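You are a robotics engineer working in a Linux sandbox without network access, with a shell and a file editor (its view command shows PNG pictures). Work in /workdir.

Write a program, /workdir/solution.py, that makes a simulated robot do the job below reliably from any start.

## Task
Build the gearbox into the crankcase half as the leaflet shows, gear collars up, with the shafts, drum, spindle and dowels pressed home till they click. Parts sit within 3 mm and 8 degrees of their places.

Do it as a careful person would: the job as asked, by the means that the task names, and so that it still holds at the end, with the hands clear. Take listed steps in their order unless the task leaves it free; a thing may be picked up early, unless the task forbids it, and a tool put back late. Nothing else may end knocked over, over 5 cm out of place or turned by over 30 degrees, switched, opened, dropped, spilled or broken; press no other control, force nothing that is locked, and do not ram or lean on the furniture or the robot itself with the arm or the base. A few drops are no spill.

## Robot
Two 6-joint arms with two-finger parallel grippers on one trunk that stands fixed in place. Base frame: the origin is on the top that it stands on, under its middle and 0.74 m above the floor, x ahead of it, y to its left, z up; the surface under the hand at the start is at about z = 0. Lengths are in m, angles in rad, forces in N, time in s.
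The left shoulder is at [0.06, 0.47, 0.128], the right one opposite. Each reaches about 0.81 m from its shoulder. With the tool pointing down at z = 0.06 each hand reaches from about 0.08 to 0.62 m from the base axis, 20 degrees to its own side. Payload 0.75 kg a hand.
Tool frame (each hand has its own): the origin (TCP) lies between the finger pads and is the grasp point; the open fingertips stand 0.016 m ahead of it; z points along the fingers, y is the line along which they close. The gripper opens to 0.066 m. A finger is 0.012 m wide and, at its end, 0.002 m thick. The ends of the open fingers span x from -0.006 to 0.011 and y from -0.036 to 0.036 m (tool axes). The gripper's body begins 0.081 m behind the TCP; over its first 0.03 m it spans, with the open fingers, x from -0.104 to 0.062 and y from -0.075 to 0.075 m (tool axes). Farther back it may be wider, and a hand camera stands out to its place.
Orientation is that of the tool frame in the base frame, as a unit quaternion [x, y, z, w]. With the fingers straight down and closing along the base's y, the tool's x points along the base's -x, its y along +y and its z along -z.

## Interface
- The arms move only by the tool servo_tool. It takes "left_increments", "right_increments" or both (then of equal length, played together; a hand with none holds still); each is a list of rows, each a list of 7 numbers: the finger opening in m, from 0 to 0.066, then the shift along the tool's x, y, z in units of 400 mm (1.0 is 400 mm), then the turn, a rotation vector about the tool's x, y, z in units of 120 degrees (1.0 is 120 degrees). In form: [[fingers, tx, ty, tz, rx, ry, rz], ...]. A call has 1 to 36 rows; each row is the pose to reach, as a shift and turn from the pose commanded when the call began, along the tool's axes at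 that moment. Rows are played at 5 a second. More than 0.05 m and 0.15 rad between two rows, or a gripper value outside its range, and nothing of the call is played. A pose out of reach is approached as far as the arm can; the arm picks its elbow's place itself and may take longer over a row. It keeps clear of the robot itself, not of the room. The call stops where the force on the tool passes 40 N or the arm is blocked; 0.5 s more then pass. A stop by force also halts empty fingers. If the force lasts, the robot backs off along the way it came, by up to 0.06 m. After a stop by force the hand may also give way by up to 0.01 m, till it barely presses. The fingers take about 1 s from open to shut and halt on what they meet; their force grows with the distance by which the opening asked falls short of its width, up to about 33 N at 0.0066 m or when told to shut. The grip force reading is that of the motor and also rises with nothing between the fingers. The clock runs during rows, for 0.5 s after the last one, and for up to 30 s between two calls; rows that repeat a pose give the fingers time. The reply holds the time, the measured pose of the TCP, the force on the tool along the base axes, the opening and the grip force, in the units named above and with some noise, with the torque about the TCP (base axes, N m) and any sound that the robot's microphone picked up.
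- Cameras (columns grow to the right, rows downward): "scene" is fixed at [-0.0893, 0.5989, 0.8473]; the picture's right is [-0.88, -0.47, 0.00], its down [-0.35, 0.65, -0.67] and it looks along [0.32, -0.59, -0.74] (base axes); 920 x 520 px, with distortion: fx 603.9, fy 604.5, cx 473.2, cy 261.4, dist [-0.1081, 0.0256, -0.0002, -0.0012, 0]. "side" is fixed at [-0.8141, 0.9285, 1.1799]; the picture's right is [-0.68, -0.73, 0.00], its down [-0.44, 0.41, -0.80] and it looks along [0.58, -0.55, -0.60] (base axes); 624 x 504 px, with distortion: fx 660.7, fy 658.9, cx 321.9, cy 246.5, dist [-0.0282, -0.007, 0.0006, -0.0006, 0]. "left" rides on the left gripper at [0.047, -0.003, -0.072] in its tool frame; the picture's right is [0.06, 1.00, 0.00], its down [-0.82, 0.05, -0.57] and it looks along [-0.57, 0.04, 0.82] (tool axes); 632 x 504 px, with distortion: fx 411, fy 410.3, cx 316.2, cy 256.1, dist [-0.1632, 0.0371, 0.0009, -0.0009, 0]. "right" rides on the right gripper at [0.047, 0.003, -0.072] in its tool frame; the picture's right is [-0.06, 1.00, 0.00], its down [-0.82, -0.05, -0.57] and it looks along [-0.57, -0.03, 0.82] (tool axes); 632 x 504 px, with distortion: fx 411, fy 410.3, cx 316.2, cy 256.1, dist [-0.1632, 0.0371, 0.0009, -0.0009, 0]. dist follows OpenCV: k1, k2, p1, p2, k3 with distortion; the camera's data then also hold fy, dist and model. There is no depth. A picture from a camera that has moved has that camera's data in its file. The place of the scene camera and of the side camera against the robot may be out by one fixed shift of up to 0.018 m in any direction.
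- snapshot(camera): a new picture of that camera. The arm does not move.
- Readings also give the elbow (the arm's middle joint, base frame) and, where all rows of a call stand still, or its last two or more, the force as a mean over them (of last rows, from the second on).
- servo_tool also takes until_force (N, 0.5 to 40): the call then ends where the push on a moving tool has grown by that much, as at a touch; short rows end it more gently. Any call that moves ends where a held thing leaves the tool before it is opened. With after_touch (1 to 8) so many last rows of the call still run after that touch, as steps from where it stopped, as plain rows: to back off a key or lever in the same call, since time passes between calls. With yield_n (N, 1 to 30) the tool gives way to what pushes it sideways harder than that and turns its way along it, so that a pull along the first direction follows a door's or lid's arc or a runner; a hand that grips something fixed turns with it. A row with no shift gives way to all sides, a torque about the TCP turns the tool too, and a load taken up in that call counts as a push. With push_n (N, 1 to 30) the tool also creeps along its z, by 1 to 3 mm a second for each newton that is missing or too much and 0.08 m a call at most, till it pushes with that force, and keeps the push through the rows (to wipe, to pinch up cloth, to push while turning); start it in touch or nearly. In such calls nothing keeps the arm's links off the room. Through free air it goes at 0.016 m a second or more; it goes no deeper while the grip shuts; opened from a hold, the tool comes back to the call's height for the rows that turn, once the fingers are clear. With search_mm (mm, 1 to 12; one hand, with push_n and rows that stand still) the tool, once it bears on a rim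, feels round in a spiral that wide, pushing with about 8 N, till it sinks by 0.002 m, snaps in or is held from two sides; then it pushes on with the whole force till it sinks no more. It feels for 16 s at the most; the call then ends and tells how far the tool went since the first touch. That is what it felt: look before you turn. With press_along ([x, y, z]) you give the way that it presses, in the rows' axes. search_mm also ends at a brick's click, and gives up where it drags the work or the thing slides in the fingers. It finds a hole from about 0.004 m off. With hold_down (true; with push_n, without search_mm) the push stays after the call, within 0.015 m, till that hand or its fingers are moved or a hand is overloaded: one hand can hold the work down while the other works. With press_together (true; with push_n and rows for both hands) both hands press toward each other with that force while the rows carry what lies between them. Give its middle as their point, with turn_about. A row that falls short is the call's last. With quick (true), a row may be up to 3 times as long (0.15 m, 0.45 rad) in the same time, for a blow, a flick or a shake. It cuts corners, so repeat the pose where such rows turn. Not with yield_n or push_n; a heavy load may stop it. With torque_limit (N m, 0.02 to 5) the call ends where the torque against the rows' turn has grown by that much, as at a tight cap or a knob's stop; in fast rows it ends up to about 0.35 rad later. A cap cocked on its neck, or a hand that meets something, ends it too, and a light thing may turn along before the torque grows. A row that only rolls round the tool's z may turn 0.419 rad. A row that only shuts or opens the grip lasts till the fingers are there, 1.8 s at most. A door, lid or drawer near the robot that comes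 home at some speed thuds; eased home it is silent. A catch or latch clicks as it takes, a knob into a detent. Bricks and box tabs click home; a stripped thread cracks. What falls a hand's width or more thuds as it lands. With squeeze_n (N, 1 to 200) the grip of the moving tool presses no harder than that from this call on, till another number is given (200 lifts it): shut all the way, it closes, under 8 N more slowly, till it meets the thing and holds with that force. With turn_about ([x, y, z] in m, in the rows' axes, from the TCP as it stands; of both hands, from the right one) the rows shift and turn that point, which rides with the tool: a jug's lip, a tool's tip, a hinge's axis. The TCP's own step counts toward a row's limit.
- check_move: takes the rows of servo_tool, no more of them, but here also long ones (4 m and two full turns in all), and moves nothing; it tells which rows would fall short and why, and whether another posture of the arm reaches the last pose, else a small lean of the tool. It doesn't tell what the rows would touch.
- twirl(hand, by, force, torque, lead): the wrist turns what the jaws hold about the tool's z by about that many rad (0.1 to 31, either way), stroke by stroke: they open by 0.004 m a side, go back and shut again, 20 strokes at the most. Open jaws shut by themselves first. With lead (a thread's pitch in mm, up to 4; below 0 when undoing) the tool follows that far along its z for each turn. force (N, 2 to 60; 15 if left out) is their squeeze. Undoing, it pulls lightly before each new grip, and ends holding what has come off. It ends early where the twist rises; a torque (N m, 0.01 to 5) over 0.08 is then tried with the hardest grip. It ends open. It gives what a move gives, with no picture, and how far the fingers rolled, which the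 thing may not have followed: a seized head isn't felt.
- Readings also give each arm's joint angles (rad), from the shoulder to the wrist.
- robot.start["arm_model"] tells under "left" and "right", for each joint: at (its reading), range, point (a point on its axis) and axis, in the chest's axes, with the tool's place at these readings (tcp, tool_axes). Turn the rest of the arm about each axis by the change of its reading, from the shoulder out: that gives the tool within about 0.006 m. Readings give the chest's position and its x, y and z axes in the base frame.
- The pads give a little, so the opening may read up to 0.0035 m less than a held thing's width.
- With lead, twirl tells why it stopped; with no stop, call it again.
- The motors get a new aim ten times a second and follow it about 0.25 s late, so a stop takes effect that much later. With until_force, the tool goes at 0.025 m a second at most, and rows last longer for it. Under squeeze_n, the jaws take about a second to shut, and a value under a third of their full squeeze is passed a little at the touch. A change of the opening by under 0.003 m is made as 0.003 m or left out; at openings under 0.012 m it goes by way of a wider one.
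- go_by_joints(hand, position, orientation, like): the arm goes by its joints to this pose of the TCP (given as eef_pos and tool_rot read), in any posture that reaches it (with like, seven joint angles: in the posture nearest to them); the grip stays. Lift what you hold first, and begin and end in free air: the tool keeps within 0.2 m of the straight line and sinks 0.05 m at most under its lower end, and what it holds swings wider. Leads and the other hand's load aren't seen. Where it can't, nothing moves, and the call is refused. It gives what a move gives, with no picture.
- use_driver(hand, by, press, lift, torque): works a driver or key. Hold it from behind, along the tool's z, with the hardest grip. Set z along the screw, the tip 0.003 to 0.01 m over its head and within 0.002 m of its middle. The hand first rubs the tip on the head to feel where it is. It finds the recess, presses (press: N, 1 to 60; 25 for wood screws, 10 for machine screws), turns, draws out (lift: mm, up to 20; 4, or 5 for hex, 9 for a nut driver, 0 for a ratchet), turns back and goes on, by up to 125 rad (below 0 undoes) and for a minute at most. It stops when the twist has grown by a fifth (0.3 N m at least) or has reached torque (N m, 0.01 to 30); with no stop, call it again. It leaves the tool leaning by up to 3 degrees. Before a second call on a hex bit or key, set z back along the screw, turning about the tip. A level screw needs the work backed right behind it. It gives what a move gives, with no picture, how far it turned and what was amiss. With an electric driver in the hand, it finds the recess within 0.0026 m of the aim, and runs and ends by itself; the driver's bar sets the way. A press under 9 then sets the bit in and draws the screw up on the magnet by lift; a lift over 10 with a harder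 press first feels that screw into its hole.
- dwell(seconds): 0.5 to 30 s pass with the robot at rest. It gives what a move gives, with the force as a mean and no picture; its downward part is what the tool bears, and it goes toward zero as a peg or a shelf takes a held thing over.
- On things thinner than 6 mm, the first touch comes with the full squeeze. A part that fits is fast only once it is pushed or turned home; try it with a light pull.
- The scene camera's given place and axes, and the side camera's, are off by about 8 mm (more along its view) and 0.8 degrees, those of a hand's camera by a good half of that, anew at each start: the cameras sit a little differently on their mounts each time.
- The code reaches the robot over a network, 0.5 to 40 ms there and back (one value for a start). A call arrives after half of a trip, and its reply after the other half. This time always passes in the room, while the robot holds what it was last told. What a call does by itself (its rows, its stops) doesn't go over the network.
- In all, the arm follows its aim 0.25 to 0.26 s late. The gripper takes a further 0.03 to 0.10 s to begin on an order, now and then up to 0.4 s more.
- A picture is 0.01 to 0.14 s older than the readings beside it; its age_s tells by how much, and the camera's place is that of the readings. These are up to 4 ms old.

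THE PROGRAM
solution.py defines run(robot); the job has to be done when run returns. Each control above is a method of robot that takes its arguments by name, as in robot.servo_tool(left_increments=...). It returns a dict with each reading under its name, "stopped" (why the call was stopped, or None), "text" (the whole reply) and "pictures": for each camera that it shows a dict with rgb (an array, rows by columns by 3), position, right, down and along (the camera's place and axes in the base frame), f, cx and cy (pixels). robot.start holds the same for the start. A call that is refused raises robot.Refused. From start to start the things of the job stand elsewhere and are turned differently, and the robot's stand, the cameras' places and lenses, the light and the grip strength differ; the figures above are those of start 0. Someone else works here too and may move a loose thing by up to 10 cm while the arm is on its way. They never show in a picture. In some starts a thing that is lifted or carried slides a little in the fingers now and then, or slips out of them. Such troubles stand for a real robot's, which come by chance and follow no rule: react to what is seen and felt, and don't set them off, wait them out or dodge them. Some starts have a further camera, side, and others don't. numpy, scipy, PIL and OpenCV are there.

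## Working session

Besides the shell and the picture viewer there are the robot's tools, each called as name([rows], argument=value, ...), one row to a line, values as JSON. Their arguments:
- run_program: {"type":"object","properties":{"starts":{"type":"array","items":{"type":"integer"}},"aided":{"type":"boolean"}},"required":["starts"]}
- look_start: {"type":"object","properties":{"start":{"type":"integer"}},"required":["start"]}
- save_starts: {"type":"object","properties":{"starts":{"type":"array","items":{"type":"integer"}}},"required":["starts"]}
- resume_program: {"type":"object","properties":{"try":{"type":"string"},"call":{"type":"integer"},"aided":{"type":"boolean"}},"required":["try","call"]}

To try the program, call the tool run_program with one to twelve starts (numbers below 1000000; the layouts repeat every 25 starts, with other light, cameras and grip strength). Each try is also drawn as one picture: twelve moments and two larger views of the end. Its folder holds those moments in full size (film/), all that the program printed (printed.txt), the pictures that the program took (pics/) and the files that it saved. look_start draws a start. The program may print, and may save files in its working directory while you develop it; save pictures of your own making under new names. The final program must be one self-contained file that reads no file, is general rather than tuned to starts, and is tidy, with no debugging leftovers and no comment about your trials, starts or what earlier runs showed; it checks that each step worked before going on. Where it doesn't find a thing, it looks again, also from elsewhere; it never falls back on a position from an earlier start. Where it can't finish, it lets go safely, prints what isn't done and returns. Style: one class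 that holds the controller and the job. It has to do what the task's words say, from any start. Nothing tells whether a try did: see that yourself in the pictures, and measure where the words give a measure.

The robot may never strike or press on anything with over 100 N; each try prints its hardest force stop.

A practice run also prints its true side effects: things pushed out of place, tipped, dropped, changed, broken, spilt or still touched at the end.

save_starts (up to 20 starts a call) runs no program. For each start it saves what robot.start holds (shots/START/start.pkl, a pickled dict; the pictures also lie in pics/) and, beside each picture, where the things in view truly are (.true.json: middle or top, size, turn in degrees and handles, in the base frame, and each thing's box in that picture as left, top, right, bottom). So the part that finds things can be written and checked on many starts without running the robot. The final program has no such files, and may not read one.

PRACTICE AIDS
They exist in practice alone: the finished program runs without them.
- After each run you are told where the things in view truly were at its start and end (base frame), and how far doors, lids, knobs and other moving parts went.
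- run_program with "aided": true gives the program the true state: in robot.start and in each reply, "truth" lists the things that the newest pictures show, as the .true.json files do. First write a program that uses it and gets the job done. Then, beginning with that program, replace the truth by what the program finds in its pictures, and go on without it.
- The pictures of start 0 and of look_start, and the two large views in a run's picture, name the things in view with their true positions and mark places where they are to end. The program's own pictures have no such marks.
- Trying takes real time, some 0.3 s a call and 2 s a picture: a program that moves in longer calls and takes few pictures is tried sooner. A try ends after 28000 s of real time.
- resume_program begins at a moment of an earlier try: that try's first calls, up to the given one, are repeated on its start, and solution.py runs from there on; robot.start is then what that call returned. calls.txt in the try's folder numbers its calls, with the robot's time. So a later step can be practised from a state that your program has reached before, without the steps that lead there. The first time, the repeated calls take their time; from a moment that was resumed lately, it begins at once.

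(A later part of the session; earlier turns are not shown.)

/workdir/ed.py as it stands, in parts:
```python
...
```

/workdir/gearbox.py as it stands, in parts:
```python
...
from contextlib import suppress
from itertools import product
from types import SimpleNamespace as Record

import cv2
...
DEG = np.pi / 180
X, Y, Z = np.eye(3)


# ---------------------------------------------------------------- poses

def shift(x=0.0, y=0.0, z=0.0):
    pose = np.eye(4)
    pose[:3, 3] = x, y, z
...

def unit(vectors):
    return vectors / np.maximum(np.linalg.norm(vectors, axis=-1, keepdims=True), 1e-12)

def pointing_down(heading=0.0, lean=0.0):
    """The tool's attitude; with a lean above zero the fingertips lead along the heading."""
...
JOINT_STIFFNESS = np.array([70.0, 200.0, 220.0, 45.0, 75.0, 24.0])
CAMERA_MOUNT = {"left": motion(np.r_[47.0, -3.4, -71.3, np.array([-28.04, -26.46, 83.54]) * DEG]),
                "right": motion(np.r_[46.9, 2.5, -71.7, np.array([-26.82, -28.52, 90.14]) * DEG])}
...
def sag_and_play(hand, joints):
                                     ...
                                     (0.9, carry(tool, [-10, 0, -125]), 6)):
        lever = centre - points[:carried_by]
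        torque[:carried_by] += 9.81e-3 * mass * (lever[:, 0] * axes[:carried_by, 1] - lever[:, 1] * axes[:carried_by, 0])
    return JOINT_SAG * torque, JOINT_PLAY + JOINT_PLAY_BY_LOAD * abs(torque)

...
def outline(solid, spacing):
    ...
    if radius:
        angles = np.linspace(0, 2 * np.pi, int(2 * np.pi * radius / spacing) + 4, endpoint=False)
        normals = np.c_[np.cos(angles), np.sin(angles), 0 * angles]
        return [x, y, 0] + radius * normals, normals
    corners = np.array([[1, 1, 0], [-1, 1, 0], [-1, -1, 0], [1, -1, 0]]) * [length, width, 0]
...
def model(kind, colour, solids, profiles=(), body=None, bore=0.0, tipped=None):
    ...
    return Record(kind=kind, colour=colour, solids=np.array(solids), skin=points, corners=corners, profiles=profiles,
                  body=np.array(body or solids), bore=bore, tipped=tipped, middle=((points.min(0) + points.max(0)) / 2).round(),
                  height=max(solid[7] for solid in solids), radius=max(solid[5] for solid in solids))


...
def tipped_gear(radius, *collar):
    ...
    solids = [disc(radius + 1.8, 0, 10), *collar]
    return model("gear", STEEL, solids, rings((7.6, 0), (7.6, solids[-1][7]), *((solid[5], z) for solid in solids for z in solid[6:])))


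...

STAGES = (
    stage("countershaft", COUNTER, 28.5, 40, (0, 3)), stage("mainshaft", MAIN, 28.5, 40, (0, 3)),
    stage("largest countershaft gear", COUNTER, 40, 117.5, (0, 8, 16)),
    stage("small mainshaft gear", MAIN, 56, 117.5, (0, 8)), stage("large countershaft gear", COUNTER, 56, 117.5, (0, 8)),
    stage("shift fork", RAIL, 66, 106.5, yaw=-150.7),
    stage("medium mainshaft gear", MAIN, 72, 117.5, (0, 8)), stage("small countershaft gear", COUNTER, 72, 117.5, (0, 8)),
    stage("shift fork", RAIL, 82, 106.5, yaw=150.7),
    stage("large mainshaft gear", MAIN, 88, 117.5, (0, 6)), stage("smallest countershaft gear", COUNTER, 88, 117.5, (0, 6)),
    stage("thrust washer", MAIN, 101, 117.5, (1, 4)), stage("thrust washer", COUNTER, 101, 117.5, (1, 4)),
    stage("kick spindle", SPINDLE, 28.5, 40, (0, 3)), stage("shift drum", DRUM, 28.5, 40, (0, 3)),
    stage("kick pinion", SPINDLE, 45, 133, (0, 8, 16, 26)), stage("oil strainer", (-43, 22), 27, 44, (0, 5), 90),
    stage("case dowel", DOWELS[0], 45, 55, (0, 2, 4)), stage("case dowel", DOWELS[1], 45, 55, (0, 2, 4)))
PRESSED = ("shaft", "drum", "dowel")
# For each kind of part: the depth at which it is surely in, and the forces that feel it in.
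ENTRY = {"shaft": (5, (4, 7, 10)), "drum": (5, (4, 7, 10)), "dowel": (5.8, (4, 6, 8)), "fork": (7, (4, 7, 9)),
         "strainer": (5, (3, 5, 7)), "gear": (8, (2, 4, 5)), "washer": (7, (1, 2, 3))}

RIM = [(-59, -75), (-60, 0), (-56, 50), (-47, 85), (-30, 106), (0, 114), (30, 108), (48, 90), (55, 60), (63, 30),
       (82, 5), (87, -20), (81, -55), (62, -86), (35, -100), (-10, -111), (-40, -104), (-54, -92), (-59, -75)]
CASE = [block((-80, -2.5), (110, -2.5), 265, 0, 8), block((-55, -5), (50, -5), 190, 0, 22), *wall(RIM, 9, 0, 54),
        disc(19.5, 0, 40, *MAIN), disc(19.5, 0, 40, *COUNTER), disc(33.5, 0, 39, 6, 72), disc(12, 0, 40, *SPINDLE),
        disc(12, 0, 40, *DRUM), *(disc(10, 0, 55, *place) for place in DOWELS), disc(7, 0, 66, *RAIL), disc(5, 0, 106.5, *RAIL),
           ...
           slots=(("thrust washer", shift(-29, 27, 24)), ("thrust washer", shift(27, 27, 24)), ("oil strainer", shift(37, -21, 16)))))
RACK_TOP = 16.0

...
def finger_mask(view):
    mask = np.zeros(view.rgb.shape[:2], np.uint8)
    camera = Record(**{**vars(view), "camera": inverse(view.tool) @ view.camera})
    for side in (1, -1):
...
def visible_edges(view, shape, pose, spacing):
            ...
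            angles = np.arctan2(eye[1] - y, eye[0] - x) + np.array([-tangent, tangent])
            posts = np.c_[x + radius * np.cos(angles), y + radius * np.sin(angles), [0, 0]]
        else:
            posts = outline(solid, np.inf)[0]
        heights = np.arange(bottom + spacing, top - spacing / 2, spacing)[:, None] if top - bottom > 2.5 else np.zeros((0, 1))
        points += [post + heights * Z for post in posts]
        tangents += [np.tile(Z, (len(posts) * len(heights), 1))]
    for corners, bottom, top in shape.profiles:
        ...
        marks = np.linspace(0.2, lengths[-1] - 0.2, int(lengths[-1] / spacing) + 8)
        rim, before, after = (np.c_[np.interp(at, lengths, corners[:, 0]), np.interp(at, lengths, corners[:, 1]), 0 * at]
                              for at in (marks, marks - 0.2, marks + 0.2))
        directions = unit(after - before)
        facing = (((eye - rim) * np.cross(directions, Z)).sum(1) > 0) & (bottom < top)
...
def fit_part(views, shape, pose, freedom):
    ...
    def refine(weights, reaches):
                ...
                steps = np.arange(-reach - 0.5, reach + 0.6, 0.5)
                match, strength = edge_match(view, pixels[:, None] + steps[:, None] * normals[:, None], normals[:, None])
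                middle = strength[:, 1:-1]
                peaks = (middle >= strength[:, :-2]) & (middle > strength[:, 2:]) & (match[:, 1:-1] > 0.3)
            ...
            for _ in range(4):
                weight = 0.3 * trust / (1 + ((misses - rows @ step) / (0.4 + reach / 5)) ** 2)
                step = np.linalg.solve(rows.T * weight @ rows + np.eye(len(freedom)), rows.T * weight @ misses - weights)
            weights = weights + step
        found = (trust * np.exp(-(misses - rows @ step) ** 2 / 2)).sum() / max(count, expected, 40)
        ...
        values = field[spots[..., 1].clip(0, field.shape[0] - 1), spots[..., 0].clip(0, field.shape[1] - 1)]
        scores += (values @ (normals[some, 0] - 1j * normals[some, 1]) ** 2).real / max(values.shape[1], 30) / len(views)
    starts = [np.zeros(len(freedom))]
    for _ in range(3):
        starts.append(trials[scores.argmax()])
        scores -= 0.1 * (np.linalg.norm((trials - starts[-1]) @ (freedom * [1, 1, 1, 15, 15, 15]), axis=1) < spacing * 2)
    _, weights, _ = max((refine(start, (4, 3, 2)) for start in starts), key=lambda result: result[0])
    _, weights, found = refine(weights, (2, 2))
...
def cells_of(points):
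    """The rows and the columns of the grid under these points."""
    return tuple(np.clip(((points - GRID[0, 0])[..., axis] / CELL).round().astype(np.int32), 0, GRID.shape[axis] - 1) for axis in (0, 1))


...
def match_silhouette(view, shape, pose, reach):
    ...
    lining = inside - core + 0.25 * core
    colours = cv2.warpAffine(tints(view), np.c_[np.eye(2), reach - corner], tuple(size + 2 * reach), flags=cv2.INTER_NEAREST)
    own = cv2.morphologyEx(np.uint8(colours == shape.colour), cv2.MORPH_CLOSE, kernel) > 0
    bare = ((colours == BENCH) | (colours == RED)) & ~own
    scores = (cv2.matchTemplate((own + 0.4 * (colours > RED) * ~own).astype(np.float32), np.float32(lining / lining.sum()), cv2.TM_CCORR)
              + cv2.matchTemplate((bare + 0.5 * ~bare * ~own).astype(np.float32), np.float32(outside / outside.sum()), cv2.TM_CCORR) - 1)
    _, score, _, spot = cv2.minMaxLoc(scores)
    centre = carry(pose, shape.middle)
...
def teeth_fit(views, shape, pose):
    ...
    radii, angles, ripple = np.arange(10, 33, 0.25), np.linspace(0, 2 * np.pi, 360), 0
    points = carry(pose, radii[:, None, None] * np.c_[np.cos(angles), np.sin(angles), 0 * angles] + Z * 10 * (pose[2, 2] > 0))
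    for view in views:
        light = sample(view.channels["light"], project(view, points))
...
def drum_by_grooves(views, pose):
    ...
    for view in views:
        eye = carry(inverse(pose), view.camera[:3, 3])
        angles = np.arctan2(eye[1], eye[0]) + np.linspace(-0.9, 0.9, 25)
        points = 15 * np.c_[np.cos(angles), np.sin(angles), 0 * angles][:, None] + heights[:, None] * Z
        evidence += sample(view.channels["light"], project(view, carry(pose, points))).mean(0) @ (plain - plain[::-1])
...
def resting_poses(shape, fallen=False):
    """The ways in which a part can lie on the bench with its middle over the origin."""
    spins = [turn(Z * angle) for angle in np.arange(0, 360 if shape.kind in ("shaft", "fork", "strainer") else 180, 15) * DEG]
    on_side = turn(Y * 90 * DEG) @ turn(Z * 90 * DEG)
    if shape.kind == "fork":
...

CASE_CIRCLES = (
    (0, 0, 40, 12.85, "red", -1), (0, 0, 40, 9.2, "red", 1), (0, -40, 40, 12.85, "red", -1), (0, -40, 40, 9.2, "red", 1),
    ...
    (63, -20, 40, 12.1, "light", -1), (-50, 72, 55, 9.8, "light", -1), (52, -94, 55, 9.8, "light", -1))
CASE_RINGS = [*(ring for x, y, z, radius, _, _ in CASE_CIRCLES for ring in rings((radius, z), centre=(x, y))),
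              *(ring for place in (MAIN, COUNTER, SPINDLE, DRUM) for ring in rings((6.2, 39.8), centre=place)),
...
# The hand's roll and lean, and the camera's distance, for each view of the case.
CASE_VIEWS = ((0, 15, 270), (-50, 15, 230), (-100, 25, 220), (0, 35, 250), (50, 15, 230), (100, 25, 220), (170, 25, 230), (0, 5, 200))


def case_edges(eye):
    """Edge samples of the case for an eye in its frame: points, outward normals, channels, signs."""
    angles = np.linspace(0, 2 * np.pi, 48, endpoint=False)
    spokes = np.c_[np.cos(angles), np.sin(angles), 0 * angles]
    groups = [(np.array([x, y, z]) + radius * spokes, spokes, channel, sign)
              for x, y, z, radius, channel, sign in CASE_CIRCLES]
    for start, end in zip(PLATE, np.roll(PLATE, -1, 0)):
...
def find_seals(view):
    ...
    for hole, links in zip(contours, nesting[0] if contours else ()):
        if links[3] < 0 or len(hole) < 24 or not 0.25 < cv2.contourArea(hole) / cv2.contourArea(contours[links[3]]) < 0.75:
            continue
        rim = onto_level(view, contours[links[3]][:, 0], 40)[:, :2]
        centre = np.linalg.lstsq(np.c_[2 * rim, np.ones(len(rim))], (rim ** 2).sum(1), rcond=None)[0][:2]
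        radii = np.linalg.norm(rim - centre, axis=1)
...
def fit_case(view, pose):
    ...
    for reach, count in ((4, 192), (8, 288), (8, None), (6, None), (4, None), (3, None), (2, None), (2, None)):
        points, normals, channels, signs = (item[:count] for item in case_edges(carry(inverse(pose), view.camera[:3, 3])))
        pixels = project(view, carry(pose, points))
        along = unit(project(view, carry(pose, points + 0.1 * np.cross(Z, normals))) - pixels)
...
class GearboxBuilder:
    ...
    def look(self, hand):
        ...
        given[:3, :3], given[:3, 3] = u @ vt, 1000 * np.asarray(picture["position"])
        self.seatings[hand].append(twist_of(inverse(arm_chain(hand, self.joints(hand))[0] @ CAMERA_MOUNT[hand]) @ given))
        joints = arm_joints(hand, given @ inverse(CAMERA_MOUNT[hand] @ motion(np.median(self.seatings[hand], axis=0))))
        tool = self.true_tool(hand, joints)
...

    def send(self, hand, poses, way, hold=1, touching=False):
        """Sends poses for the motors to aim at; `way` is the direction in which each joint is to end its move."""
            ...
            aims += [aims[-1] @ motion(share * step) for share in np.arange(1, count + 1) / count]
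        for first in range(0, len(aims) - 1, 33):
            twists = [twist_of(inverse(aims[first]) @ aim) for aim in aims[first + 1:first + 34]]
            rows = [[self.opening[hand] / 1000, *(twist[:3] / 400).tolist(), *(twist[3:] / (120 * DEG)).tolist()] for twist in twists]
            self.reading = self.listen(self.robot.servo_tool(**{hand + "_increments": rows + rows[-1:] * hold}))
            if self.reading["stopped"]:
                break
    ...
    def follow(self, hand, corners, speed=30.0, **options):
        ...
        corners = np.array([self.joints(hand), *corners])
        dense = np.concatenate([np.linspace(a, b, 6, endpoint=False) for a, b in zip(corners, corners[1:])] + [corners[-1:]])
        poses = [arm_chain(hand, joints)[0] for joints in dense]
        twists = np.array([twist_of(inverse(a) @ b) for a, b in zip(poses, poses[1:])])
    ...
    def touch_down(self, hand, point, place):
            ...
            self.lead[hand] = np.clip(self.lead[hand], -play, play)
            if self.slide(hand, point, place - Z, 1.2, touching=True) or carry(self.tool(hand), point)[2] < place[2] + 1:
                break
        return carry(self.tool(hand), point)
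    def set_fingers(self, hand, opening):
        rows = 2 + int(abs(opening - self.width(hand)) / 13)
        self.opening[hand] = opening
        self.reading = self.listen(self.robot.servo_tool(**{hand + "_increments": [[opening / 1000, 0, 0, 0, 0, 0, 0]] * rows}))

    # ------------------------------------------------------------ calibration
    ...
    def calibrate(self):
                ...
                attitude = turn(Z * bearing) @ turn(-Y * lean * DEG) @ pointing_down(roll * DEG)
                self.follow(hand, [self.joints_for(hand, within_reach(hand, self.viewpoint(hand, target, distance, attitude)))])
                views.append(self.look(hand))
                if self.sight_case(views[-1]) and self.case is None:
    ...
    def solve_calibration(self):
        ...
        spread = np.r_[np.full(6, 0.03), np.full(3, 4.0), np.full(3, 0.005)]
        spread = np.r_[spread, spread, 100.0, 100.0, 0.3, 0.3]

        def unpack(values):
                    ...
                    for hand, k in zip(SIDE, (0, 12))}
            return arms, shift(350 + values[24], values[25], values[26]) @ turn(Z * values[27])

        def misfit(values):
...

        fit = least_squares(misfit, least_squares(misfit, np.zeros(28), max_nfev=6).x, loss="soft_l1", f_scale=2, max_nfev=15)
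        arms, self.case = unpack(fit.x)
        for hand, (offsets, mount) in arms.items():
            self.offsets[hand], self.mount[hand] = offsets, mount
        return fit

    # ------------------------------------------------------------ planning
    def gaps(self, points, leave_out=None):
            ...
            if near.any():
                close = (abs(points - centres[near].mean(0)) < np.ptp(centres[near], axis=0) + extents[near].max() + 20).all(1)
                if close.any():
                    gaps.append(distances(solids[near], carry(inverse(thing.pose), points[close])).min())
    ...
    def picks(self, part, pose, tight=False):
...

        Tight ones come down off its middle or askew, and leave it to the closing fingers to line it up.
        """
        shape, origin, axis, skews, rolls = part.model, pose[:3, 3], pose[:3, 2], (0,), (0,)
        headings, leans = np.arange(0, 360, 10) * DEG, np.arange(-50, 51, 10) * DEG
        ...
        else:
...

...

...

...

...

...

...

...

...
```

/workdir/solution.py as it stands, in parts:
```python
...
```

```bash
cd /workdir && cat > tmp/e74.py <<'EOF'
from ed import Ed
e=Ed(); r=e.rep
r('''        lever = centre - points[:carried_by]
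        torque[:carried_by] += 9.81e-3 * mass * (lever[:, 0] * axes[:carried_by, 1] - lever[:, 1] * axes[:carried_by, 0])
''','''        lever, hinges = centre - points[:carried_by], axes[:carried_by]
        torque[:carried_by] += 9.81e-3 * mass * (lever[:, 0] * hinges[:, 1] - lever[:, 1] * hinges[:, 0])
''')
r('''                  body=np.array(body or solids), bore=bore, tipped=tipped, middle=((points.min(0) + points.max(0)) / 2).round(),
''','''                  body=np.array(body or solids), bore=bore, tipped=tipped,
                  middle=((points.min(0) + points.max(0)) / 2).round(),
''')
r('''    return model("gear", STEEL, solids, rings((7.6, 0), (7.6, solids[-1][7]), *((solid[5], z) for solid in solids for z in solid[6:])))
''','''    rims = [(solid[5], height) for solid in solids for height in solid[6:]]
    return model("gear", STEEL, solids, rings((7.6, 0), (7.6, solids[-1][7]), *rims))
''')
e.between('STAGES = (','PRESSED = ','''STAGES = (
    stage("countershaft", COUNTER, 28.5, 40, (0, 3)),
    stage("mainshaft", MAIN, 28.5, 40, (0, 3)),
    stage("largest countershaft gear", COUNTER, 40, 117.5, (0, 8, 16)),
    stage("small mainshaft gear", MAIN, 56, 117.5, (0, 8)),
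    stage("large countershaft gear", COUNTER, 56, 117.5, (0, 8)),
    stage("shift fork", RAIL, 66, 106.5, yaw=-150.7),
    stage("medium mainshaft gear", MAIN, 72, 117.5, (0, 8)),
    stage("small countershaft gear", COUNTER, 72, 117.5, (0, 8)),
    stage("shift fork", RAIL, 82, 106.5, yaw=150.7),
    stage("large mainshaft gear", MAIN, 88, 117.5, (0, 6)),
    stage("smallest countershaft gear", COUNTER, 88, 117.5, (0, 6)),
    stage("thrust washer", MAIN, 101, 117.5, (1, 4)),
    stage("thrust washer", COUNTER, 101, 117.5, (1, 4)),
    stage("kick spindle", SPINDLE, 28.5, 40, (0, 3)),
    stage("shift drum", DRUM, 28.5, 40, (0, 3)),
    stage("kick pinion", SPINDLE, 45, 133, (0, 8, 16, 26)),
    stage("oil strainer", (-43, 22), 27, 44, (0, 5), 90),
    stage("case dowel", DOWELS[0], 45, 55, (0, 2, 4)),
    stage("case dowel", DOWELS[1], 45, 55, (0, 2, 4)))
''')
e.between('CASE = [','RACK_TOP = ','''LUGS = (-62, 33), (-62, -77), (-12, -113), (75, -58), (87, 2), (55, 72), (42, 101), (-14, 114)
CASE = [block((-80, -2.5), (110, -2.5), 265, 0, 8), block((-55, -5), (50, -5), 190, 0, 22), *wall(RIM, 9, 0, 54),
        disc(19.5, 0, 40, *MAIN), disc(19.5, 0, 40, *COUNTER), disc(33.5, 0, 39, 6, 72), disc(12, 0, 40, *SPINDLE),
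        disc(12, 0, 40, *DRUM), *(disc(10, 0, 55, *place) for place in DOWELS),
        disc(7, 0, 66, *RAIL), disc(5, 0, 106.5, *RAIL),
        block((-43.2, 0), (-43.2, 8), 13, 0, 44), block((-43.2, 36), (-43.2, 44), 13, 0, 44),
        *(disc(7, 0, 54, *lug) for lug in LUGS), *(disc(8, 0, 15, x, y) for x in (-68, 98) for y in (-123, 118))]
ROBOT = [disc(54, 0, 65), disc(42, 0, 130), disc(28, 0, 260, -20),
         *(disc(radius, 0, top, *SHOULDER[hand][:2])
           for hand in SIDE for radius, top in ((108, 16), (72, 90), (64, 200)))]
RACKS = (
    Record(length=213, width=46, ribs=[],
           slots=(("mainshaft", shift(-80.5, 0, 6)), ("countershaft", shift(-30.5, 0, 6)),
                  ("kick spindle", shift(79.5, 0, 6)))),
    Record(length=136, width=90,
           ribs=[block((-29, 11), (-29, 43), 7, 0, 24), block((27, 11), (27, 43), 7, 0, 24),
                 block((14, -21), (60, -21), 18, 0, 24)],
           slots=(("thrust washer", shift(-29, 27, 24)), ("thrust washer", shift(27, 27, 24)),
                  ("oil strainer", shift(37, -21, 16)))))
''')
r('''        heights = np.arange(bottom + spacing, top - spacing / 2, spacing)[:, None] if top - bottom > 2.5 else np.zeros((0, 1))
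        points += [post + heights * Z for post in posts]
''','''        heights = np.arange(bottom + spacing, top - spacing / 2, spacing) if top - bottom > 2.5 else np.zeros(0)
        points += [post + heights[:, None] * Z for post in posts]
''')
r('''        rim, before, after = (np.c_[np.interp(at, lengths, corners[:, 0]), np.interp(at, lengths, corners[:, 1]), 0 * at]
                              for at in (marks, marks - 0.2, marks + 0.2))
''','''        rim, before, after = (np.column_stack([*(np.interp(at, lengths, values) for values in corners.T), 0 * at])
                              for at in (marks, marks - 0.2, marks + 0.2))
''')
r('''                match, strength = edge_match(view, pixels[:, None] + steps[:, None] * normals[:, None], normals[:, None])
''','''                lines = pixels[:, None] + steps[:, None] * normals[:, None]
                match, strength = edge_match(view, lines, normals[:, None])
''')
r('''                weight = 0.3 * trust / (1 + ((misses - rows @ step) / (0.4 + reach / 5)) ** 2)
                step = np.linalg.solve(rows.T * weight @ rows + np.eye(len(freedom)), rows.T * weight @ misses - weights)
''','''                weighted = rows.T * (0.3 * trust / (1 + ((misses - rows @ step) / (0.4 + reach / 5)) ** 2))
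                step = np.linalg.solve(weighted @ rows + np.eye(len(freedom)), weighted @ misses - weights)
''')
r('''        scores += (values @ (normals[some, 0] - 1j * normals[some, 1]) ** 2).real / max(values.shape[1], 30) / len(views)
''','''        agreement = (values @ (normals[some, 0] - 1j * normals[some, 1]) ** 2).real
        scores += agreement / max(values.shape[1], 30) / len(views)
''')
r('''        scores -= 0.1 * (np.linalg.norm((trials - starts[-1]) @ (freedom * [1, 1, 1, 15, 15, 15]), axis=1) < spacing * 2)
''','''        apart = np.linalg.norm((trials - starts[-1]) @ (freedom * [1, 1, 1, 15, 15, 15]), axis=1)
        scores -= 0.1 * (apart < spacing * 2)
''')
r('''    return tuple(np.clip(((points - GRID[0, 0])[..., axis] / CELL).round().astype(np.int32), 0, GRID.shape[axis] - 1) for axis in (0, 1))
''','''    cells = ((points - GRID[0, 0]) / CELL).round().astype(np.int32)
    return tuple(np.clip(cells[..., axis], 0, GRID.shape[axis] - 1) for axis in (0, 1))
''')
r('''    colours = cv2.warpAffine(tints(view), np.c_[np.eye(2), reach - corner], tuple(size + 2 * reach), flags=cv2.INTER_NEAREST)
''','''    crop = np.c_[np.eye(2), reach - corner]
    colours = cv2.warpAffine(tints(view), crop, tuple(size + 2 * reach), flags=cv2.INTER_NEAREST)
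''')
e.between('    scores = (cv2.matchTemplate(','    _, score, _, spot','''    pairs = (own + 0.4 * (colours > RED) * ~own, lining), (bare + 0.5 * ~bare * ~own, outside)
    scores = sum(cv2.matchTemplate(np.float32(image), np.float32(region / region.sum()), cv2.TM_CCORR)
                 for image, region in pairs) - 1
''')
r('''    points = carry(pose, radii[:, None, None] * np.c_[np.cos(angles), np.sin(angles), 0 * angles] + Z * 10 * (pose[2, 2] > 0))
''','''    points = carry(pose, radii[:, None, None] * spokes(angles) + Z * 10 * (pose[2, 2] > 0))
''')
r('''def pointing_down(''','''def spokes(angles):
    """Level unit vectors at these angles."""
    return np.c_[np.cos(angles), np.sin(angles), 0 * angles]


def pointing_down(''')
r('''        angles = np.linspace(0, 2 * np.pi, int(2 * np.pi * radius / spacing) + 4, endpoint=False)
        normals = np.c_[np.cos(angles), np.sin(angles), 0 * angles]
''','''        normals = spokes(np.linspace(0, 2 * np.pi, int(2 * np.pi * radius / spacing) + 4, endpoint=False))
''')
r('''15 * np.c_[np.cos(angles), np.sin(angles), 0 * angles][:, None]''','''15 * spokes(angles)[:, None]''')
r('''    angles = np.linspace(0, 2 * np.pi, 48, endpoint=False)
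    spokes = np.c_[np.cos(angles), np.sin(angles), 0 * angles]
    groups = [(np.array([x, y, z]) + radius * spokes, spokes, channel, sign)
''','''    circle = spokes(np.linspace(0, 2 * np.pi, 48, endpoint=False))
    groups = [(np.array([x, y, z]) + radius * circle, circle, channel, sign)
''')
r('''            posts = np.c_[x + radius * np.cos(angles), y + radius * np.sin(angles), [0, 0]]
''','''            posts = [x, y, 0] + radius * spokes(angles)
''')
r('''    spins = [turn(Z * angle) for angle in np.arange(0, 360 if shape.kind in ("shaft", "fork", "strainer") else 180, 15) * DEG]
''','''    period = 360 if shape.kind in ("shaft", "fork", "strainer") else 180
    spins = [turn(Z * angle) for angle in np.arange(0, period, 15) * DEG]
''')
e.between('CASE_CIRCLES = (','CASE_RINGS','''# Round edges in the case: centre, radius, the picture's channel that shows it, and the sign of the step outward.
CASE_CIRCLES = (
    (0, 0, 40, 12.85, "red", -1), (0, 0, 40, 9.2, "red", 1), (0, -40, 40, 12.85, "red", -1),
    (0, -40, 40, 9.2, "red", 1), (6, 72, 38.3, 21.4, "red", -1), (6, 72, 38.3, 15.5, "red", 1),
    (0, 0, 40, 19.2, "light", -1), (0, -40, 40, 19.2, "light", -1), (6, 72, 38.3, 33.3, "light", -1),
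    (-23.7, -77.9, 40, 12.1, "light", -1), (63, -20, 40, 12.1, "light", -1), (-50, 72, 55, 9.8, "light", -1),
    (52, -94, 55, 9.8, "light", -1))
''')
r('''CASE_VIEWS = ((0, 15, 270), (-50, 15, 230), (-100, 25, 220), (0, 35, 250), (50, 15, 230), (100, 25, 220), (170, 25, 230), (0, 5, 200))
''','''CASE_VIEWS = ((0, 15, 270), (-50, 15, 230), (-100, 25, 220), (0, 35, 250), (50, 15, 230), (100, 25, 220),
              (170, 25, 230), (0, 5, 200))
''')
r('''        if links[3] < 0 or len(hole) < 24 or not 0.25 < cv2.contourArea(hole) / cv2.contourArea(contours[links[3]]) < 0.75:
            continue
        rim = onto_level(view, contours[links[3]][:, 0], 40)[:, :2]
''','''        ring = contours[links[3]]
        if links[3] < 0 or len(hole) < 24 or not 0.25 < cv2.contourArea(hole) / cv2.contourArea(ring) < 0.75:
            continue
        rim = onto_level(view, ring[:, 0], 40)[:, :2]
''')
r('''        points, normals, channels, signs = (item[:count] for item in case_edges(carry(inverse(pose), view.camera[:3, 3])))
''','''        eye = carry(inverse(pose), view.camera[:3, 3])
        points, normals, channels, signs = (item[:count] for item in case_edges(eye))
''')
r('''        self.seatings[hand].append(twist_of(inverse(arm_chain(hand, self.joints(hand))[0] @ CAMERA_MOUNT[hand]) @ given))
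''','''        nominal = arm_chain(hand, self.joints(hand))[0] @ CAMERA_MOUNT[hand]
        self.seatings[hand].append(twist_of(inverse(nominal) @ given))
''')
r('''            rows = [[self.opening[hand] / 1000, *(twist[:3] / 400).tolist(), *(twist[3:] / (120 * DEG)).tolist()] for twist in twists]
            self.reading = self.listen(self.robot.servo_tool(**{hand + "_increments": rows + rows[-1:] * hold}))
''','''            self.servo(hand, twists + twists[-1:] * hold)
''')
r('''    def send(self, hand, poses,''','''    def servo(self, hand, twists):
        """Plays one row for each of these moves from the commanded pose, with the opening last asked for."""
        rows = [[self.opening[hand] / 1000, *(twist / ROW_UNITS).tolist()] for twist in twists]
        self.reading = self.listen(self.robot.servo_tool(**{hand + "_increments": rows}))

    def send(self, hand, poses,''')
r('''        rows = 2 + int(abs(opening - self.width(hand)) / 13)
        self.opening[hand] = opening
        self.reading = self.listen(self.robot.servo_tool(**{hand + "_increments": [[opening / 1000, 0, 0, 0, 0, 0, 0]] * rows}))
''','''        self.opening[hand] = opening
        self.servo(hand, np.zeros((2 + int(abs(opening - self.width(hand)) / 13), 6)))
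''')
r('''CAMERA_MOUNT = {''','''ROW_UNITS = np.repeat([400.0, 120 * DEG], 3)
CAMERA_MOUNT = {''')
r('''        dense = np.concatenate([np.linspace(a, b, 6, endpoint=False) for a, b in zip(corners, corners[1:])] + [corners[-1:]])
''','''        dense = np.vstack([*(np.linspace(a, b, 6, endpoint=False) for a, b in zip(corners, corners[1:])), corners[-1]])
''')
r('''            if self.slide(hand, point, place - Z, 1.2, touching=True) or carry(self.tool(hand), point)[2] < place[2] + 1:
''','''            stopped = self.slide(hand, point, place - Z, 1.2, touching=True)
            if stopped or carry(self.tool(hand), point)[2] < place[2] + 1:
''')
r('''                self.follow(hand, [self.joints_for(hand, within_reach(hand, self.viewpoint(hand, target, distance, attitude)))])
''','''                pose = within_reach(hand, self.viewpoint(hand, target, distance, attitude))
                self.follow(hand, [self.joints_for(hand, pose)])
''')
r('''            return arms, shift(350 + values[24], values[25], values[26]) @ turn(Z * values[27])
''','''            return arms, shift(*self.case[:3, 3] * [1, 1, 0] + values[24:27]) @ turn(Z * (yaw + values[27]))
''')
r('''        spread = np.r_[spread, spread, 100.0, 100.0, 0.3, 0.3]
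''','''        spread, yaw = np.r_[spread, spread, 100.0, 100.0, 0.3, 0.3], np.arctan2(self.case[1, 0], self.case[0, 0])
''')
r('''        fit = least_squares(misfit, least_squares(misfit, np.zeros(28), max_nfev=6).x, loss="soft_l1", f_scale=2, max_nfev=15)
        arms, self.case = unpack(fit.x)
''','''        rough = least_squares(misfit, np.zeros(28), max_nfev=6).x
        arms, self.case = unpack(least_squares(misfit, rough, loss="soft_l1", f_scale=2, max_nfev=15).x)
''')
r('''            self.offsets[hand], self.mount[hand] = offsets, mount
        return fit
''','''            self.offsets[hand], self.mount[hand] = offsets, mount
''')
r('''                close = (abs(points - centres[near].mean(0)) < np.ptp(centres[near], axis=0) + extents[near].max() + 20).all(1)
''','''                span = np.ptp(centres[near], axis=0) + extents[near].max() + 20
                close = (abs(points - centres[near].mean(0)) < span).all(1)
''')
e.between('''        Tight ones come down off its middle''','''        picks = []
''','''        Tight ones come down off its middle or askew, and leave it to the closing fingers to line it up.
        A span tells where the pads may go: how far along the part's axis, from how far below that point to how far
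        above it, across what width, and with the hand at which headings.
        """
        shape, origin, axis, skews, rolls = part.model, pose[:3, 3], pose[:3, 2], (0,), (0,)
        headings, leans = np.arange(0, 360, 10) * DEG, np.arange(-50, 51, 10) * DEG
        square = np.arctan2(pose[1, 0], pose[0, 0]) + np.array([0, np.pi])
        if abs(axis[2]) < 0.7:
            lengthwise = np.arctan2(axis[1], axis[0]) + np.array([0, np.pi])
            crosswise, leans = lengthwise + np.pi / 2, np.arange(-70, 71, 10 if tight else 5) * DEG
            spans = {"gear": [(5, -4, 4, 2 * shape.radius, lengthwise)],
                     "fork": [(13, -5, 5, 16, lengthwise)],
                     "drum": [(52, -5, 9, 30, lengthwise), (40, -4, 9, 30, lengthwise), (40, 7.5, 15, 56, crosswise)],
                     "dowel": [(21, -3.7, 3.7, 10, lengthwise), (12, -3.7, 3.7, 24, crosswise)],
                     "strainer": [(27, -1.9, 2.5, 36, lengthwise)],
                     "shaft": [(shape.height - 22, -5, 5, 15, lengthwise)]}
            skews = (0, -14, 14, -28, 28) if tight else skews
            rolls = (0, -13, 13, -26, 26) if shape.kind == "drum" or tight and shape.kind in PRESSED else rolls
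        elif axis[2] < 0:
            leans = np.arange(-60, 61, 5) * DEG
            spans = {"gear": [(5, -4, 5, 2 * shape.radius, square)], "fork": [(7, -5, 5, 16, square)]}
        else:
            leans = leans[leans > 15 * DEG] if shape.kind == "shaft" else leans
            raised = origin[2] > np.median(self.ground[cells_near(origin, 13)]) + 2.5
            spans = {"gear": [(5, -3.5, 5, 2 * shape.radius, headings)],
                     "fork": [(11, -5.5, 5, 16, headings)],
                     "washer": [(1, -3.5, 3.5, 26, headings) if raised else (1, -0.4, 1, 26, headings)],
                     "shaft": [(shape.height - 44, -9, 9, 15, headings)],
                     "drum": [(58, -8, 8, 30, headings)],
                     "dowel": [(20, -5, 4, 10, headings)],
                     "strainer": [(29, -5, 5, 5, square), (29, -5, 5, 36, square + np.pi / 2)]}
''')
r('''        mishaps = sum(hand == pick.hand and np.linalg.norm(twist_of(inverse(pose) @ pick.stance) * [1, 1, 1, 70, 70, 70]) < 30
                      for hand, pose in self.mishaps)
''','''        mishaps = sum(hand == pick.hand and apart(pose, pick.stance, 70) < 30 for hand, pose in self.mishaps)
''')
r('''np.linalg.norm(twist_of(inverse(pose) @ before.pose) * [1, 1, 1, 80, 80, 80]) > 10''','''apart(pose, before.pose, 80) > 10''')
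r('''def unit(vectors):''','''def apart(first, second, lever):
    """How far two poses differ, with a turn counted as the way that a point at this lever goes."""
    return np.linalg.norm(twist_of(inverse(first) @ second) * np.repeat([1, lever], 3))


def unit(vectors):''')
r('''        apart = np.linalg.norm((trials - starts[-1]) @ (freedom * [1, 1, 1, 15, 15, 15]), axis=1)
        scores -= 0.1 * (apart < spacing * 2)
''','''        remoteness = np.linalg.norm((trials - starts[-1]) @ (freedom * [1, 1, 1, 15, 15, 15]), axis=1)
        scores -= 0.1 * (remoteness < spacing * 2)
''')
r('''        """How poorly a camera sees a part's foot and a fork's prongs: too flat, end-on, at the picture's edge or hidden."""
''','''        """How poorly a camera sees a part's foot and a fork's prongs: too flat, end-on, cut off or hidden."""
''')
r('''                best = min(best, (self.release_cost(part, pick, goal, pose) + penalty, pose), key=lambda option: option[0])
''','''                best = min(best, (self.release_cost(part, pick, goal, pose) + penalty, pose), key=first)
''')
e.between('        things = [*self.fixtures, *self.racks.values(), *(part','        return places[room > 45]','''        parts = [part for part in self.parts if part.pose is not None and part.pose is not near]
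        free = WORK_AREA & (relief([*self.fixtures, *self.racks.values(), *parts, *self.clutter]) == 0)
        places, room = GRID[::20, ::20], cv2.distanceTransform(np.uint8(free), cv2.DIST_L2, 3)[::20, ::20] * CELL
        cost = (np.linalg.norm(places - near[:3, 3], axis=-1) / 4 + np.linalg.norm(places - [220, 0, 0], axis=-1) / 2
                - 2 * np.minimum(room, 90))
''')
r('''        options = [(self.pick_cost(part, pick), pick) for pick in picks if carry(rest @ pick.grip, HAND_BODY)[:, 2].min() > 0]
''','''        options = [(self.pick_cost(part, pick), pick) for pick in picks
                   if carry(rest @ pick.grip, HAND_BODY)[:, 2].min() > 0]
''')
r('''        """The cheapest way to lay a part down elsewhere, as `rest`, so that it can be taken on from there, as `after`."""
''','''        """The cheapest way to lay a part down elsewhere, as `rest`, and take it on from there, as `after`."""
''')
r('''                cost, pick = min(((cost + self.best_release(part, pick, stop)[0], pick) for cost, pick in picks), key=lambda option: option[0])
''','''                options = [(cost + self.best_release(part, pick, stop)[0], pick) for cost, pick in picks]
                cost, pick = min(options, key=first)
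''')
r('''        """The cheapest way to draw a dowel that is in head first, and lay it so that it can go in the other way round."""
''','''        """The cheapest way to draw a dowel that is in head first, and lay it down to go in the other way round."""
''')
e.between('                cost = out.cost + (min(40,','            if best.cost < 26:','''                cost = out.cost
                if cost < best.cost:
                    cost += min(40, self.plan(part, self.holds(part, rest), goal).cost)
                if cost < best.cost:
                    raised = self.best_release(part, out, hole)[1]
                    pose, stance = shift(z=hole.pose[2, 3] - raised[2, 3]) @ raised @ swap, raised @ out.grip
                    best = altered(out, cost=cost, pose=pose, stance=stance, grip=inverse(pose) @ stance,
                                   goal=Record(pose=rest, entry=None))
''')
r('''Record(**{**vars(goal), "drops": (1, 3, 5), "known": {}})''','''altered(goal, drops=(1, 3, 5), known={})''')
r('''Record(**{**vars(pick), "cost": cost, "goal": stop})''','''altered(pick, cost=cost, goal=stop)''')
r('''Record(**{**vars(view), "camera": inverse(view.tool) @ view.camera})''','''altered(view, camera=inverse(view.tool) @ view.camera)''')
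r('''Record(**{**vars(view), "edges": np.where(hidden, 0, edge_field(view)), "hidden": hidden > 0})''','''altered(view, edges=np.where(hidden, 0, edge_field(view)), hidden=hidden > 0)''')
r('''X, Y, Z = np.eye(3)
''','''X, Y, Z = np.eye(3)
first = itemgetter(0)


def altered(record, **changes):
    return Record(**{**vars(record), **changes})
''')
r('''from itertools import product
''','''from itertools import product
from operator import itemgetter
''')
r('''def apart(first, second, lever):''','''def apart(pose, other, lever):''')
r('''inverse(first) @ second''','''inverse(pose) @ other''')
r('''        for first in range(0, len(aims) - 1, 33):
            twists = [twist_of(inverse(aims[first]) @ aim) for aim in aims[first + 1:first + 34]]
''','''        for index in range(0, len(aims) - 1, 33):
            twists = [twist_of(inverse(aims[index]) @ aim) for aim in aims[index + 1:index + 34]]
''')
r('key=lambda option: option[0])','key=first)',0)
r('key=lambda result: result[0])','key=first)')
r('key=lambda match: match[0])','key=first)')
r('key=lambda fit: fit[0])','key=first)')
r('''        stage = part.stage
        goal = Record(pose=self.case @ stage.seat, drops=stage.drops, spins={"fork": 1, "strainer": 2}.get(part.model.kind, 36),
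                      entry=stage.entry, above=max(stage.entry + 8, 112), known={})
''','''        """How to take a part next: straight to its place if that is easy, else by way of the bench."""
        stage, spins = part.stage, {"fork": 1, "strainer": 2}.get(part.model.kind, 36)
        goal = Record(pose=self.case @ stage.seat, drops=stage.drops, spins=spins, entry=stage.entry,
                      above=max(stage.entry + 8, 112), known={})
''')
r('''        """Joint angles near these with the tool at a height: straight above if the arm can, else swung up by one joint."""
''','''        """Joint angles with the tool raised to a height: straight up if the arm can, else swung up by one joint."""
''')
e.between('        sheet = carry(inverse(self.case), max(patches(','        sides = np.sort(','''        covered = ahead & (shares[BENCH] < 0.2) & shares[BENCH:].any(0)
        sheet = carry(inverse(self.case), max(patches(covered, 60), key=len))
        lanes = np.percentile(sheet[:, 1], np.arange(5, 96, 5))
        front = np.median([sheet[abs(sheet[:, 1] - y) < CELL, 0].min() for y in lanes])
''')
r('''        wood = cv2.morphologyEx(np.uint8((shares[BROWN] > 0.3) & (shares[BENCH] < 0.35)), cv2.MORPH_CLOSE, np.ones((7, 7)))
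''','''        wood = np.uint8((shares[BROWN] > 0.3) & (shares[BENCH] < 0.35))
        wood = cv2.morphologyEx(wood, cv2.MORPH_CLOSE, np.ones((7, 7)))
''')
r('''                pose, _ = fit_part(best_views(views, centre, length / 2, 3), shape, pose, freedoms(pose, pose, (2, 2, 0), (0, 0, 1.5)))
''','''                freedom = freedoms(pose, pose, (2, 2, 0), (0, 0, 1.5))
                pose, _ = fit_part(best_views(views, centre, length / 2, 3), shape, pose, freedom)
''')
r('''        return freedoms(pose, shift(*carry(pose, shape.middle)), (reach, reach, 3 * propped), (5 * propped, 5 * propped, 5))
''','''        centre = shift(*carry(pose, shape.middle))
        return freedoms(pose, centre, (reach, reach, 3 * propped), (5 * propped, 5 * propped, 5))
''')
r('''            centre = shift(*carry(pose, shape.middle) * [1, 1, 0])
            fit, pose = match_silhouette(views[0], shape, settled(shape, centre @ levelled(shape, pose), self.ground), reach)
''','''            flat = shift(*carry(pose, shape.middle) * [1, 1, 0]) @ levelled(shape, pose)
            fit, pose = match_silhouette(views[0], shape, settled(shape, flat, self.ground), reach)
''')
e.between('''            fits = [self.examine(views, shape, way) for pose''','''                readings[name] = best.score''','''            ways = [way for pose in poses for way in look_alikes(shape, pose, name in fallen)]
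            fits = [fit for fit in (self.examine(views, shape, way) for way in ways) if fit.plausible]
            if fits:
                best = max(fits, key=lambda fit: fit.found - 0.1 * (fit.pose[2, 2] < -0.7) if shape.kind == "gear"
                           else fit.score)
''')
r('''        rivals = [other for other in self.finds if np.linalg.norm(other.centre - find.centre) < (other.reach + find.reach) / 2.3]
''','''        rivals = [other for other in self.finds
                  if np.linalg.norm(other.centre - find.centre) < (other.reach + find.reach) / 2.3]
''')
r('''        self.clutter = [Record(pose=np.eye(4), solids=[disc(11, 0, 40, x, y) for x, y, _ in GRID[::8, ::8][strange]])] * bool(strange.any())
''','''        posts = [disc(11, 0, 40, x, y) for x, y, _ in GRID[::8, ::8][strange]]
        self.clutter = [Record(pose=np.eye(4), solids=posts)] if posts else []
''')
r('''        clear, bare = ~widened(~seen, 14), shares[BENCH] + shares[RED] * self.on_plate(GRID, 3) + shares[BROWN] * on_rack
''','''        clear = ~widened(~seen, 14)
        bare = shares[BENCH] + shares[RED] * self.on_plate(GRID, 3) + shares[BROWN] * on_rack
''')
r('''        self.finds = [find for find in self.finds if find.centre[2] > 20 or bare[cells_near(find.centre, 12)].mean() < 0.9]
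''','''        self.finds = [find for find in self.finds
                      if find.centre[2] > 20 or bare[cells_near(find.centre, 12)].mean() < 0.9]
''')
r('''        fixed = widened(relief([*self.fixtures[:1], Record(pose=self.case, solids=CASE[1:]), *self.fixtures[2:]]) > 0, 5)
''','''        housing = Record(pose=self.case, solids=CASE[1:])
        fixed = widened(relief([*self.fixtures[:1], housing, *self.fixtures[2:]]) > 0, 5)
''')
r('''        loose = [part for part in self.parts if not part.built and (part.pose is None or part.pose[2, 2] < 0.7 or part.pose[2, 3] < 3)]
''','''        loose = [part for part in self.parts
                 if not part.built and (part.pose is None or part.pose[2, 2] < 0.7 or part.pose[2, 3] < 3)]
''')
r('''        """Maps the bench from the views given and from a round of views from above."""
        self.fixtures.append(Record(pose=np.eye(4), solids=[block((100, 0), (700, 0), 900, 0, 115)]))
        self.fixtures.append(Record(pose=self.case @ shift(170, 0) @ turn(Y * 25 * DEG), solids=[block((0, 0), (250, 0), 500, 0, 320)]))
''','''        """Maps the bench from the views given and from a round of views taken from above all that may stand on it."""
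        self.fixtures += [Record(pose=np.eye(4), solids=[block((100, 0), (700, 0), 900, 0, 115)]),
                          Record(pose=self.case @ shift(170, 0) @ turn(Y * 25 * DEG),
                                 solids=[block((0, 0), (250, 0), 500, 0, 320)])]
''')
r('''        self.finds = [other.find for other in self.parts if other is not part and any(find is other.find for find in self.finds)]
''','''        self.finds = [other.find for other in self.parts
                      if other is not part and any(find is other.find for find in self.finds)]
''')
e.between('''        pads, pivoted = view.tool @ shift(2, 0, 11)''','''            if merit > max(best, 0.2):''','''        pads, pivoted = view.tool @ shift(2, 0, 11), twist_of(inverse(part.grip) @ part.first_grip)[4]
        roll = [np.r_[0, 0, 0, Z * 3.5 * DEG]] * (part.model.kind == "fork")

        def fit_from(start, shifts, turns):
            return fit_part([view], part.model, start, np.array([*freedoms(start, pads, shifts, turns), *roll]))

        before = pads @ turn(Y * 0.7 * pivoted) @ inverse(pads) @ view.tool @ inverse(part.first_grip)
        pose, found = fit_from(before, (1.2, 0.4, 1.2), (0.5, 3, 0.5))
        best, slides = found, np.arange(-28, 17, 4) if part.model.height > 50 else (0, -4)
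        for slide, pivot in product(slides, (0, -12, 12)) if found < 0.87 * part.clarity else ():
            start = pads @ turn(Y * pivot * DEG) @ inverse(pads) @ view.tool @ inverse(part.grip) @ shift(z=slide)
            other, share = fit_from(start, (2.5, 0.6, 2.5), (0.5, 5, 0.5))
            slid = np.linalg.norm(carry(other @ inverse(before), pads[:3, 3]) - pads[:3, 3])
            merit = share - 0.04 - 0.02 * np.sqrt(slid)
''')
e.between('''        assembly = Record(body=[(*solid[:6]''','''        hidden = finger_mask(view).astype''','''        body = [(*solid[:6], 24, solid[7]) for solid in CASE if solid[5] > 0 and 24 < solid[7] != 54]
        profiles = list(CASE_RINGS)
        for part in self.parts:
            if part.built:
                x, y, z = carry(inverse(self.case), part.pose[:3, 3])
                body += [disc(radius, bottom + z, top + z, x, y) for *_, radius, bottom, top in part.solids if radius]
                profiles += [(line + (x, y), top + z, top + z) for line, low, top in part.model.profiles if low == top]
        assembly = Record(body=body, profiles=profiles, bore=0)
''')
r('''            pose, found = fit_part([view], assembly, self.case, freedoms(self.case, shift(*place), (reach, reach, 0.7 * reach), (0.25,) * 3))
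''','''            freedom = freedoms(self.case, shift(*place), (reach, reach, 0.7 * reach), (0.25, 0.25, 0.25))
            pose, found = fit_part([view], assembly, self.case, freedom)
''')
r('''        if (moved < 4 or guided) and self.close_in(hand, pads, carry(part.pose @ stance, pads) - Z * plan.sink, 0.7, 1.2):
''','''        aim = carry(part.pose @ stance, pads) - Z * plan.sink
        if (moved < 4 or guided) and self.close_in(hand, pads, aim, 0.7, 1.2):
''')
r('''                part.drop = self.ease_down(part, place[2] + release[2, 3] - goal.entry) + release[2, 3] - goal.pose[2, 3]
''','''                excess = self.ease_down(part, place[2] + release[2, 3] - goal.entry)
                part.drop = excess + release[2, 3] - goal.pose[2, 3]
''')
r('''        hand, stance = min(stances, key=lambda option: self.stance_cost(*option, (0,), 30, part) + 2 * (option[0] != part.hand))
''','''        costs = [self.stance_cost(hand, pose, (0,), 30, part) + 2 * (hand != part.hand) for hand, pose in stances]
        hand, stance = stances[np.argmin(costs)]
''')
r('''            if kind == "washer" and part.drop > 10 and fit_part([view], BARE_COLLAR, seat, freedom)[1] > found and height < 5:
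                continue
''','''            may_be_bare = kind == "washer" and part.drop > 10 and height < 5
            if may_be_bare and fit_part([view], BARE_COLLAR, seat, freedom)[1] > found:
                continue
''')
r('''        self.lay_down(part, min(places, key=lambda pose: self.stance_cost(part.hand, pose @ part.grip, (part.width + 8,), 40, part)))
''','''        costs = [self.stance_cost(part.hand, pose @ part.grip, (part.width + 8,), 40, part) for pose in places]
        self.lay_down(part, places[np.argmin(costs)])
''')
e.save()
EOF
python -m tmp.e74 && awk 'length($0)>120{print NR": "$0}' gearbox.py; grep -n "\bfirst\b" gearbox.py; wc -l gearbox.py; ls tmp/t4.py tmp/t34.py tmp/t38.py tmp/t41.py; sed -n 1,40p tmp/t4.py
```

```text
18:first = itemgetter(0)
539:    _, weights, _ = max((refine(start, (4, 3, 2)) for start in starts), key=first)
723:    A gear or fork that has tipped over is let go aslant and topples; a gear that is upside down goes on its rim first.
1266:                best = min(best, (self.release_cost(part, pick, goal, pose) + penalty, pose), key=first)
1283:        """Places on the bench with room round them that both hands reach, the nearest first."""
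1295:        return sorted((option for option in options if option[0] < np.inf), key=first)[:10]
1311:                cost, pick = min(options, key=first)
1321:        """The cheapest way to draw a dowel that is in head first, and lay it down to go in the other way round."""
1421:        for cost, hand, pose in sorted(options, key=first):
1423:                best = min(best, (cost + self.stance_cost(hand, pose, (66,), 0), hand, pose), key=first)
1494:        """Fits a resting part to the views, first by its silhouette and then by its edges, and scores the result."""
1518:                                  for pose in resting_poses(shape, name in fallen)), key=first)
1620:        """Looks over the unchecked places, those near a point first, and then anew over the whole bench."""
1906:        found, pose = max(fits, key=first)
2006 gearbox.py
tmp/t34.py
tmp/t38.py
tmp/t4.py
tmp/t41.py
from tmp.off import *
for run in sys.argv[1:]:
    t=time.time(); b,views=surveyed(run)
    L=b.fixtures[3]; 
    print(run,'leaflet',L.pose[:2,3],'w %.0f'%(2*L.solids[0][4]),'missing',[p.name for p in b.parts if p.pose is None],'low',[(p.name[:12],round(float(p.find.readings[p.name][0]),2)) for p in b.parts if p.find and p.find.readings[p.name][0]<1.2],
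      'spare',[(max(f.readings,key=lambda k:f.readings[k][0])[:10],round(float(f.score),2),f.centre[:2].round().tolist()) for f in b.finds if not any(f is p.find for p in b.parts)],'%.0fs'%(time.time()-t),flush=True)
```

```bash
cd /workdir && cat > tmp/t49.py <<'EOF'
"""old vs new module on saved data"""
import sys,pickle,glob,copy,importlib,numpy as np,time
np.set_printoptions(precision=2,suppress=True,linewidth=200)
G=importlib.import_module(sys.argv[1]); import cv2
class R: start={'left_width':.066,'right_width':.066}
def dec(v):
    if v.rgb.ndim==1: v.rgb=cv2.imdecode(v.rgb,1)
    v.channels=G.colour_channels(v.rgb); return v
def ck(d,K):
    k,n,st=pickle.load(open(f'runs/{d}/ck{K:02d}.pkl','rb')); b=G.GearboxBuilder(R); b.__dict__.update(st)
    for p in b.parts: p.model=G.MODELS[p.name]; p.solids=p.model.solids
    return b
d='058_start234'
views,case,offsets,mount=pickle.load(open(f'runs/{d}/survey.pkl','rb'))
b=G.GearboxBuilder(R); b.case,b.offsets,b.mount=case,offsets,mount
views=[dec(v) for v in views]; b.map_bench(views)
print([None if p.pose is None else (p.pose[:3,3].round(2).tolist(),round(float(p.find.score),3)) for p in b.parts])
for v in views[:4]: print(b.sight_case(v),end=' ')
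print([s.seen[:3,3] for s in b.sightings])
b=ck(d,0); c=b.case.copy(); b.case=G.shift(8,-9,3)@c@G.turn(G.Z*0.05); b.solve_calibration(); print('case',b.case[:3,3]-c[:3,3],b.offsets['left']*100)
for K in (0,5,16,17):
    b=ck(d,K); p=b.plan_stage(b.parts[K]); print(K,round(p.cost,3),p.hand,p.stance[:3,3],p.goal.pose[:3,3])
b=ck(d,17)
for f in sorted(glob.glob(f'runs/{d}/v/*.pkl'))[::14]:
    v=dec(pickle.load(open(f,'rb')))
    if v.tag=='held':
        p=[p for p in b.parts if p.name==v.name][0]; p.grip=p.first_grip=G.shift(z=3)@G.inverse(v.expect)@v.tool; p.clarity=0.7
        print(v.name,b.refit_held(v,p),p.grip[:3,3],round(p.clarity,3),b.drift(v,b.case[:3,3]))
EOF
(python -m tmp.t49 gearbox > tmp/new.txt 2>&1 &  python -m tmp.t49 tmp.gearbox_v16 > tmp/old.txt 2>&1; wait); cut -c1-250 tmp/new.txt; diff tmp/old.txt tmp/new.txt && echo SAME
```

```text
[([395.14, 290.24, 6.0], 1.263), ([385.66, 337.16, 6.0], 1.18), ([288.78, -304.47, -0.0], 1.58), ([225.51, 53.76, 0.0], 1.213), ([426.66, -410.2, 0.0], 1.499), ([577.99, 253.66, 0.0], 1.335), ([100.02, -17.79, -0.0], 1.2), ([203.97, -142.98, 0.0], 1.
True True True True [array([ 37.75, -76.13, 314.06]), array([  2.93, -91.27, 245.21]), array([-24.14, -85.95, 233.97]), array([ 19.65, -96.72, 257.53])]
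case [-0.  0. -0.] [-1.07 -0.92  0.62  2.16 -0.92 -0.91]
0 2.843 left [395.15 290.28  60.28] [327.22 -38.57  28.62]
5 11.082 left [574.64 256.48  22.07] [175.32  72.86   0.  ]
16 8.584 right [ 402.08 -276.92   58.28] [284.82  23.85  27.12]
17 10.186 right [  99.08 -218.48   19.83] [151.31 -28.28   4.87]
case dowel True [-0.23 14.2  26.11] 0.641 [0.33 0.68 0.64]
small mainshaft gear True [ 0.76  0.7  20.92] 0.472 [0. 0. 0.]
small countershaft gear True [ 2.13 -0.88 20.77] 0.582 [0.14 0.52 0.19]
large mainshaft gear True [ 1.04 -0.85 19.93] 0.56 [0. 0. 0.]
3c3
< case [0. 0. 0.] [-1.07 -0.92  0.62  2.16 -0.92 -0.91]
---
> case [-0.  0. -0.] [-1.07 -0.92  0.62  2.16 -0.92 -0.91]
```

```bash
cd /workdir && cp gearbox.py tmp/gearbox_v17.py && cp tmp/devwrap.py solution.py
```

```text
(no output)
```

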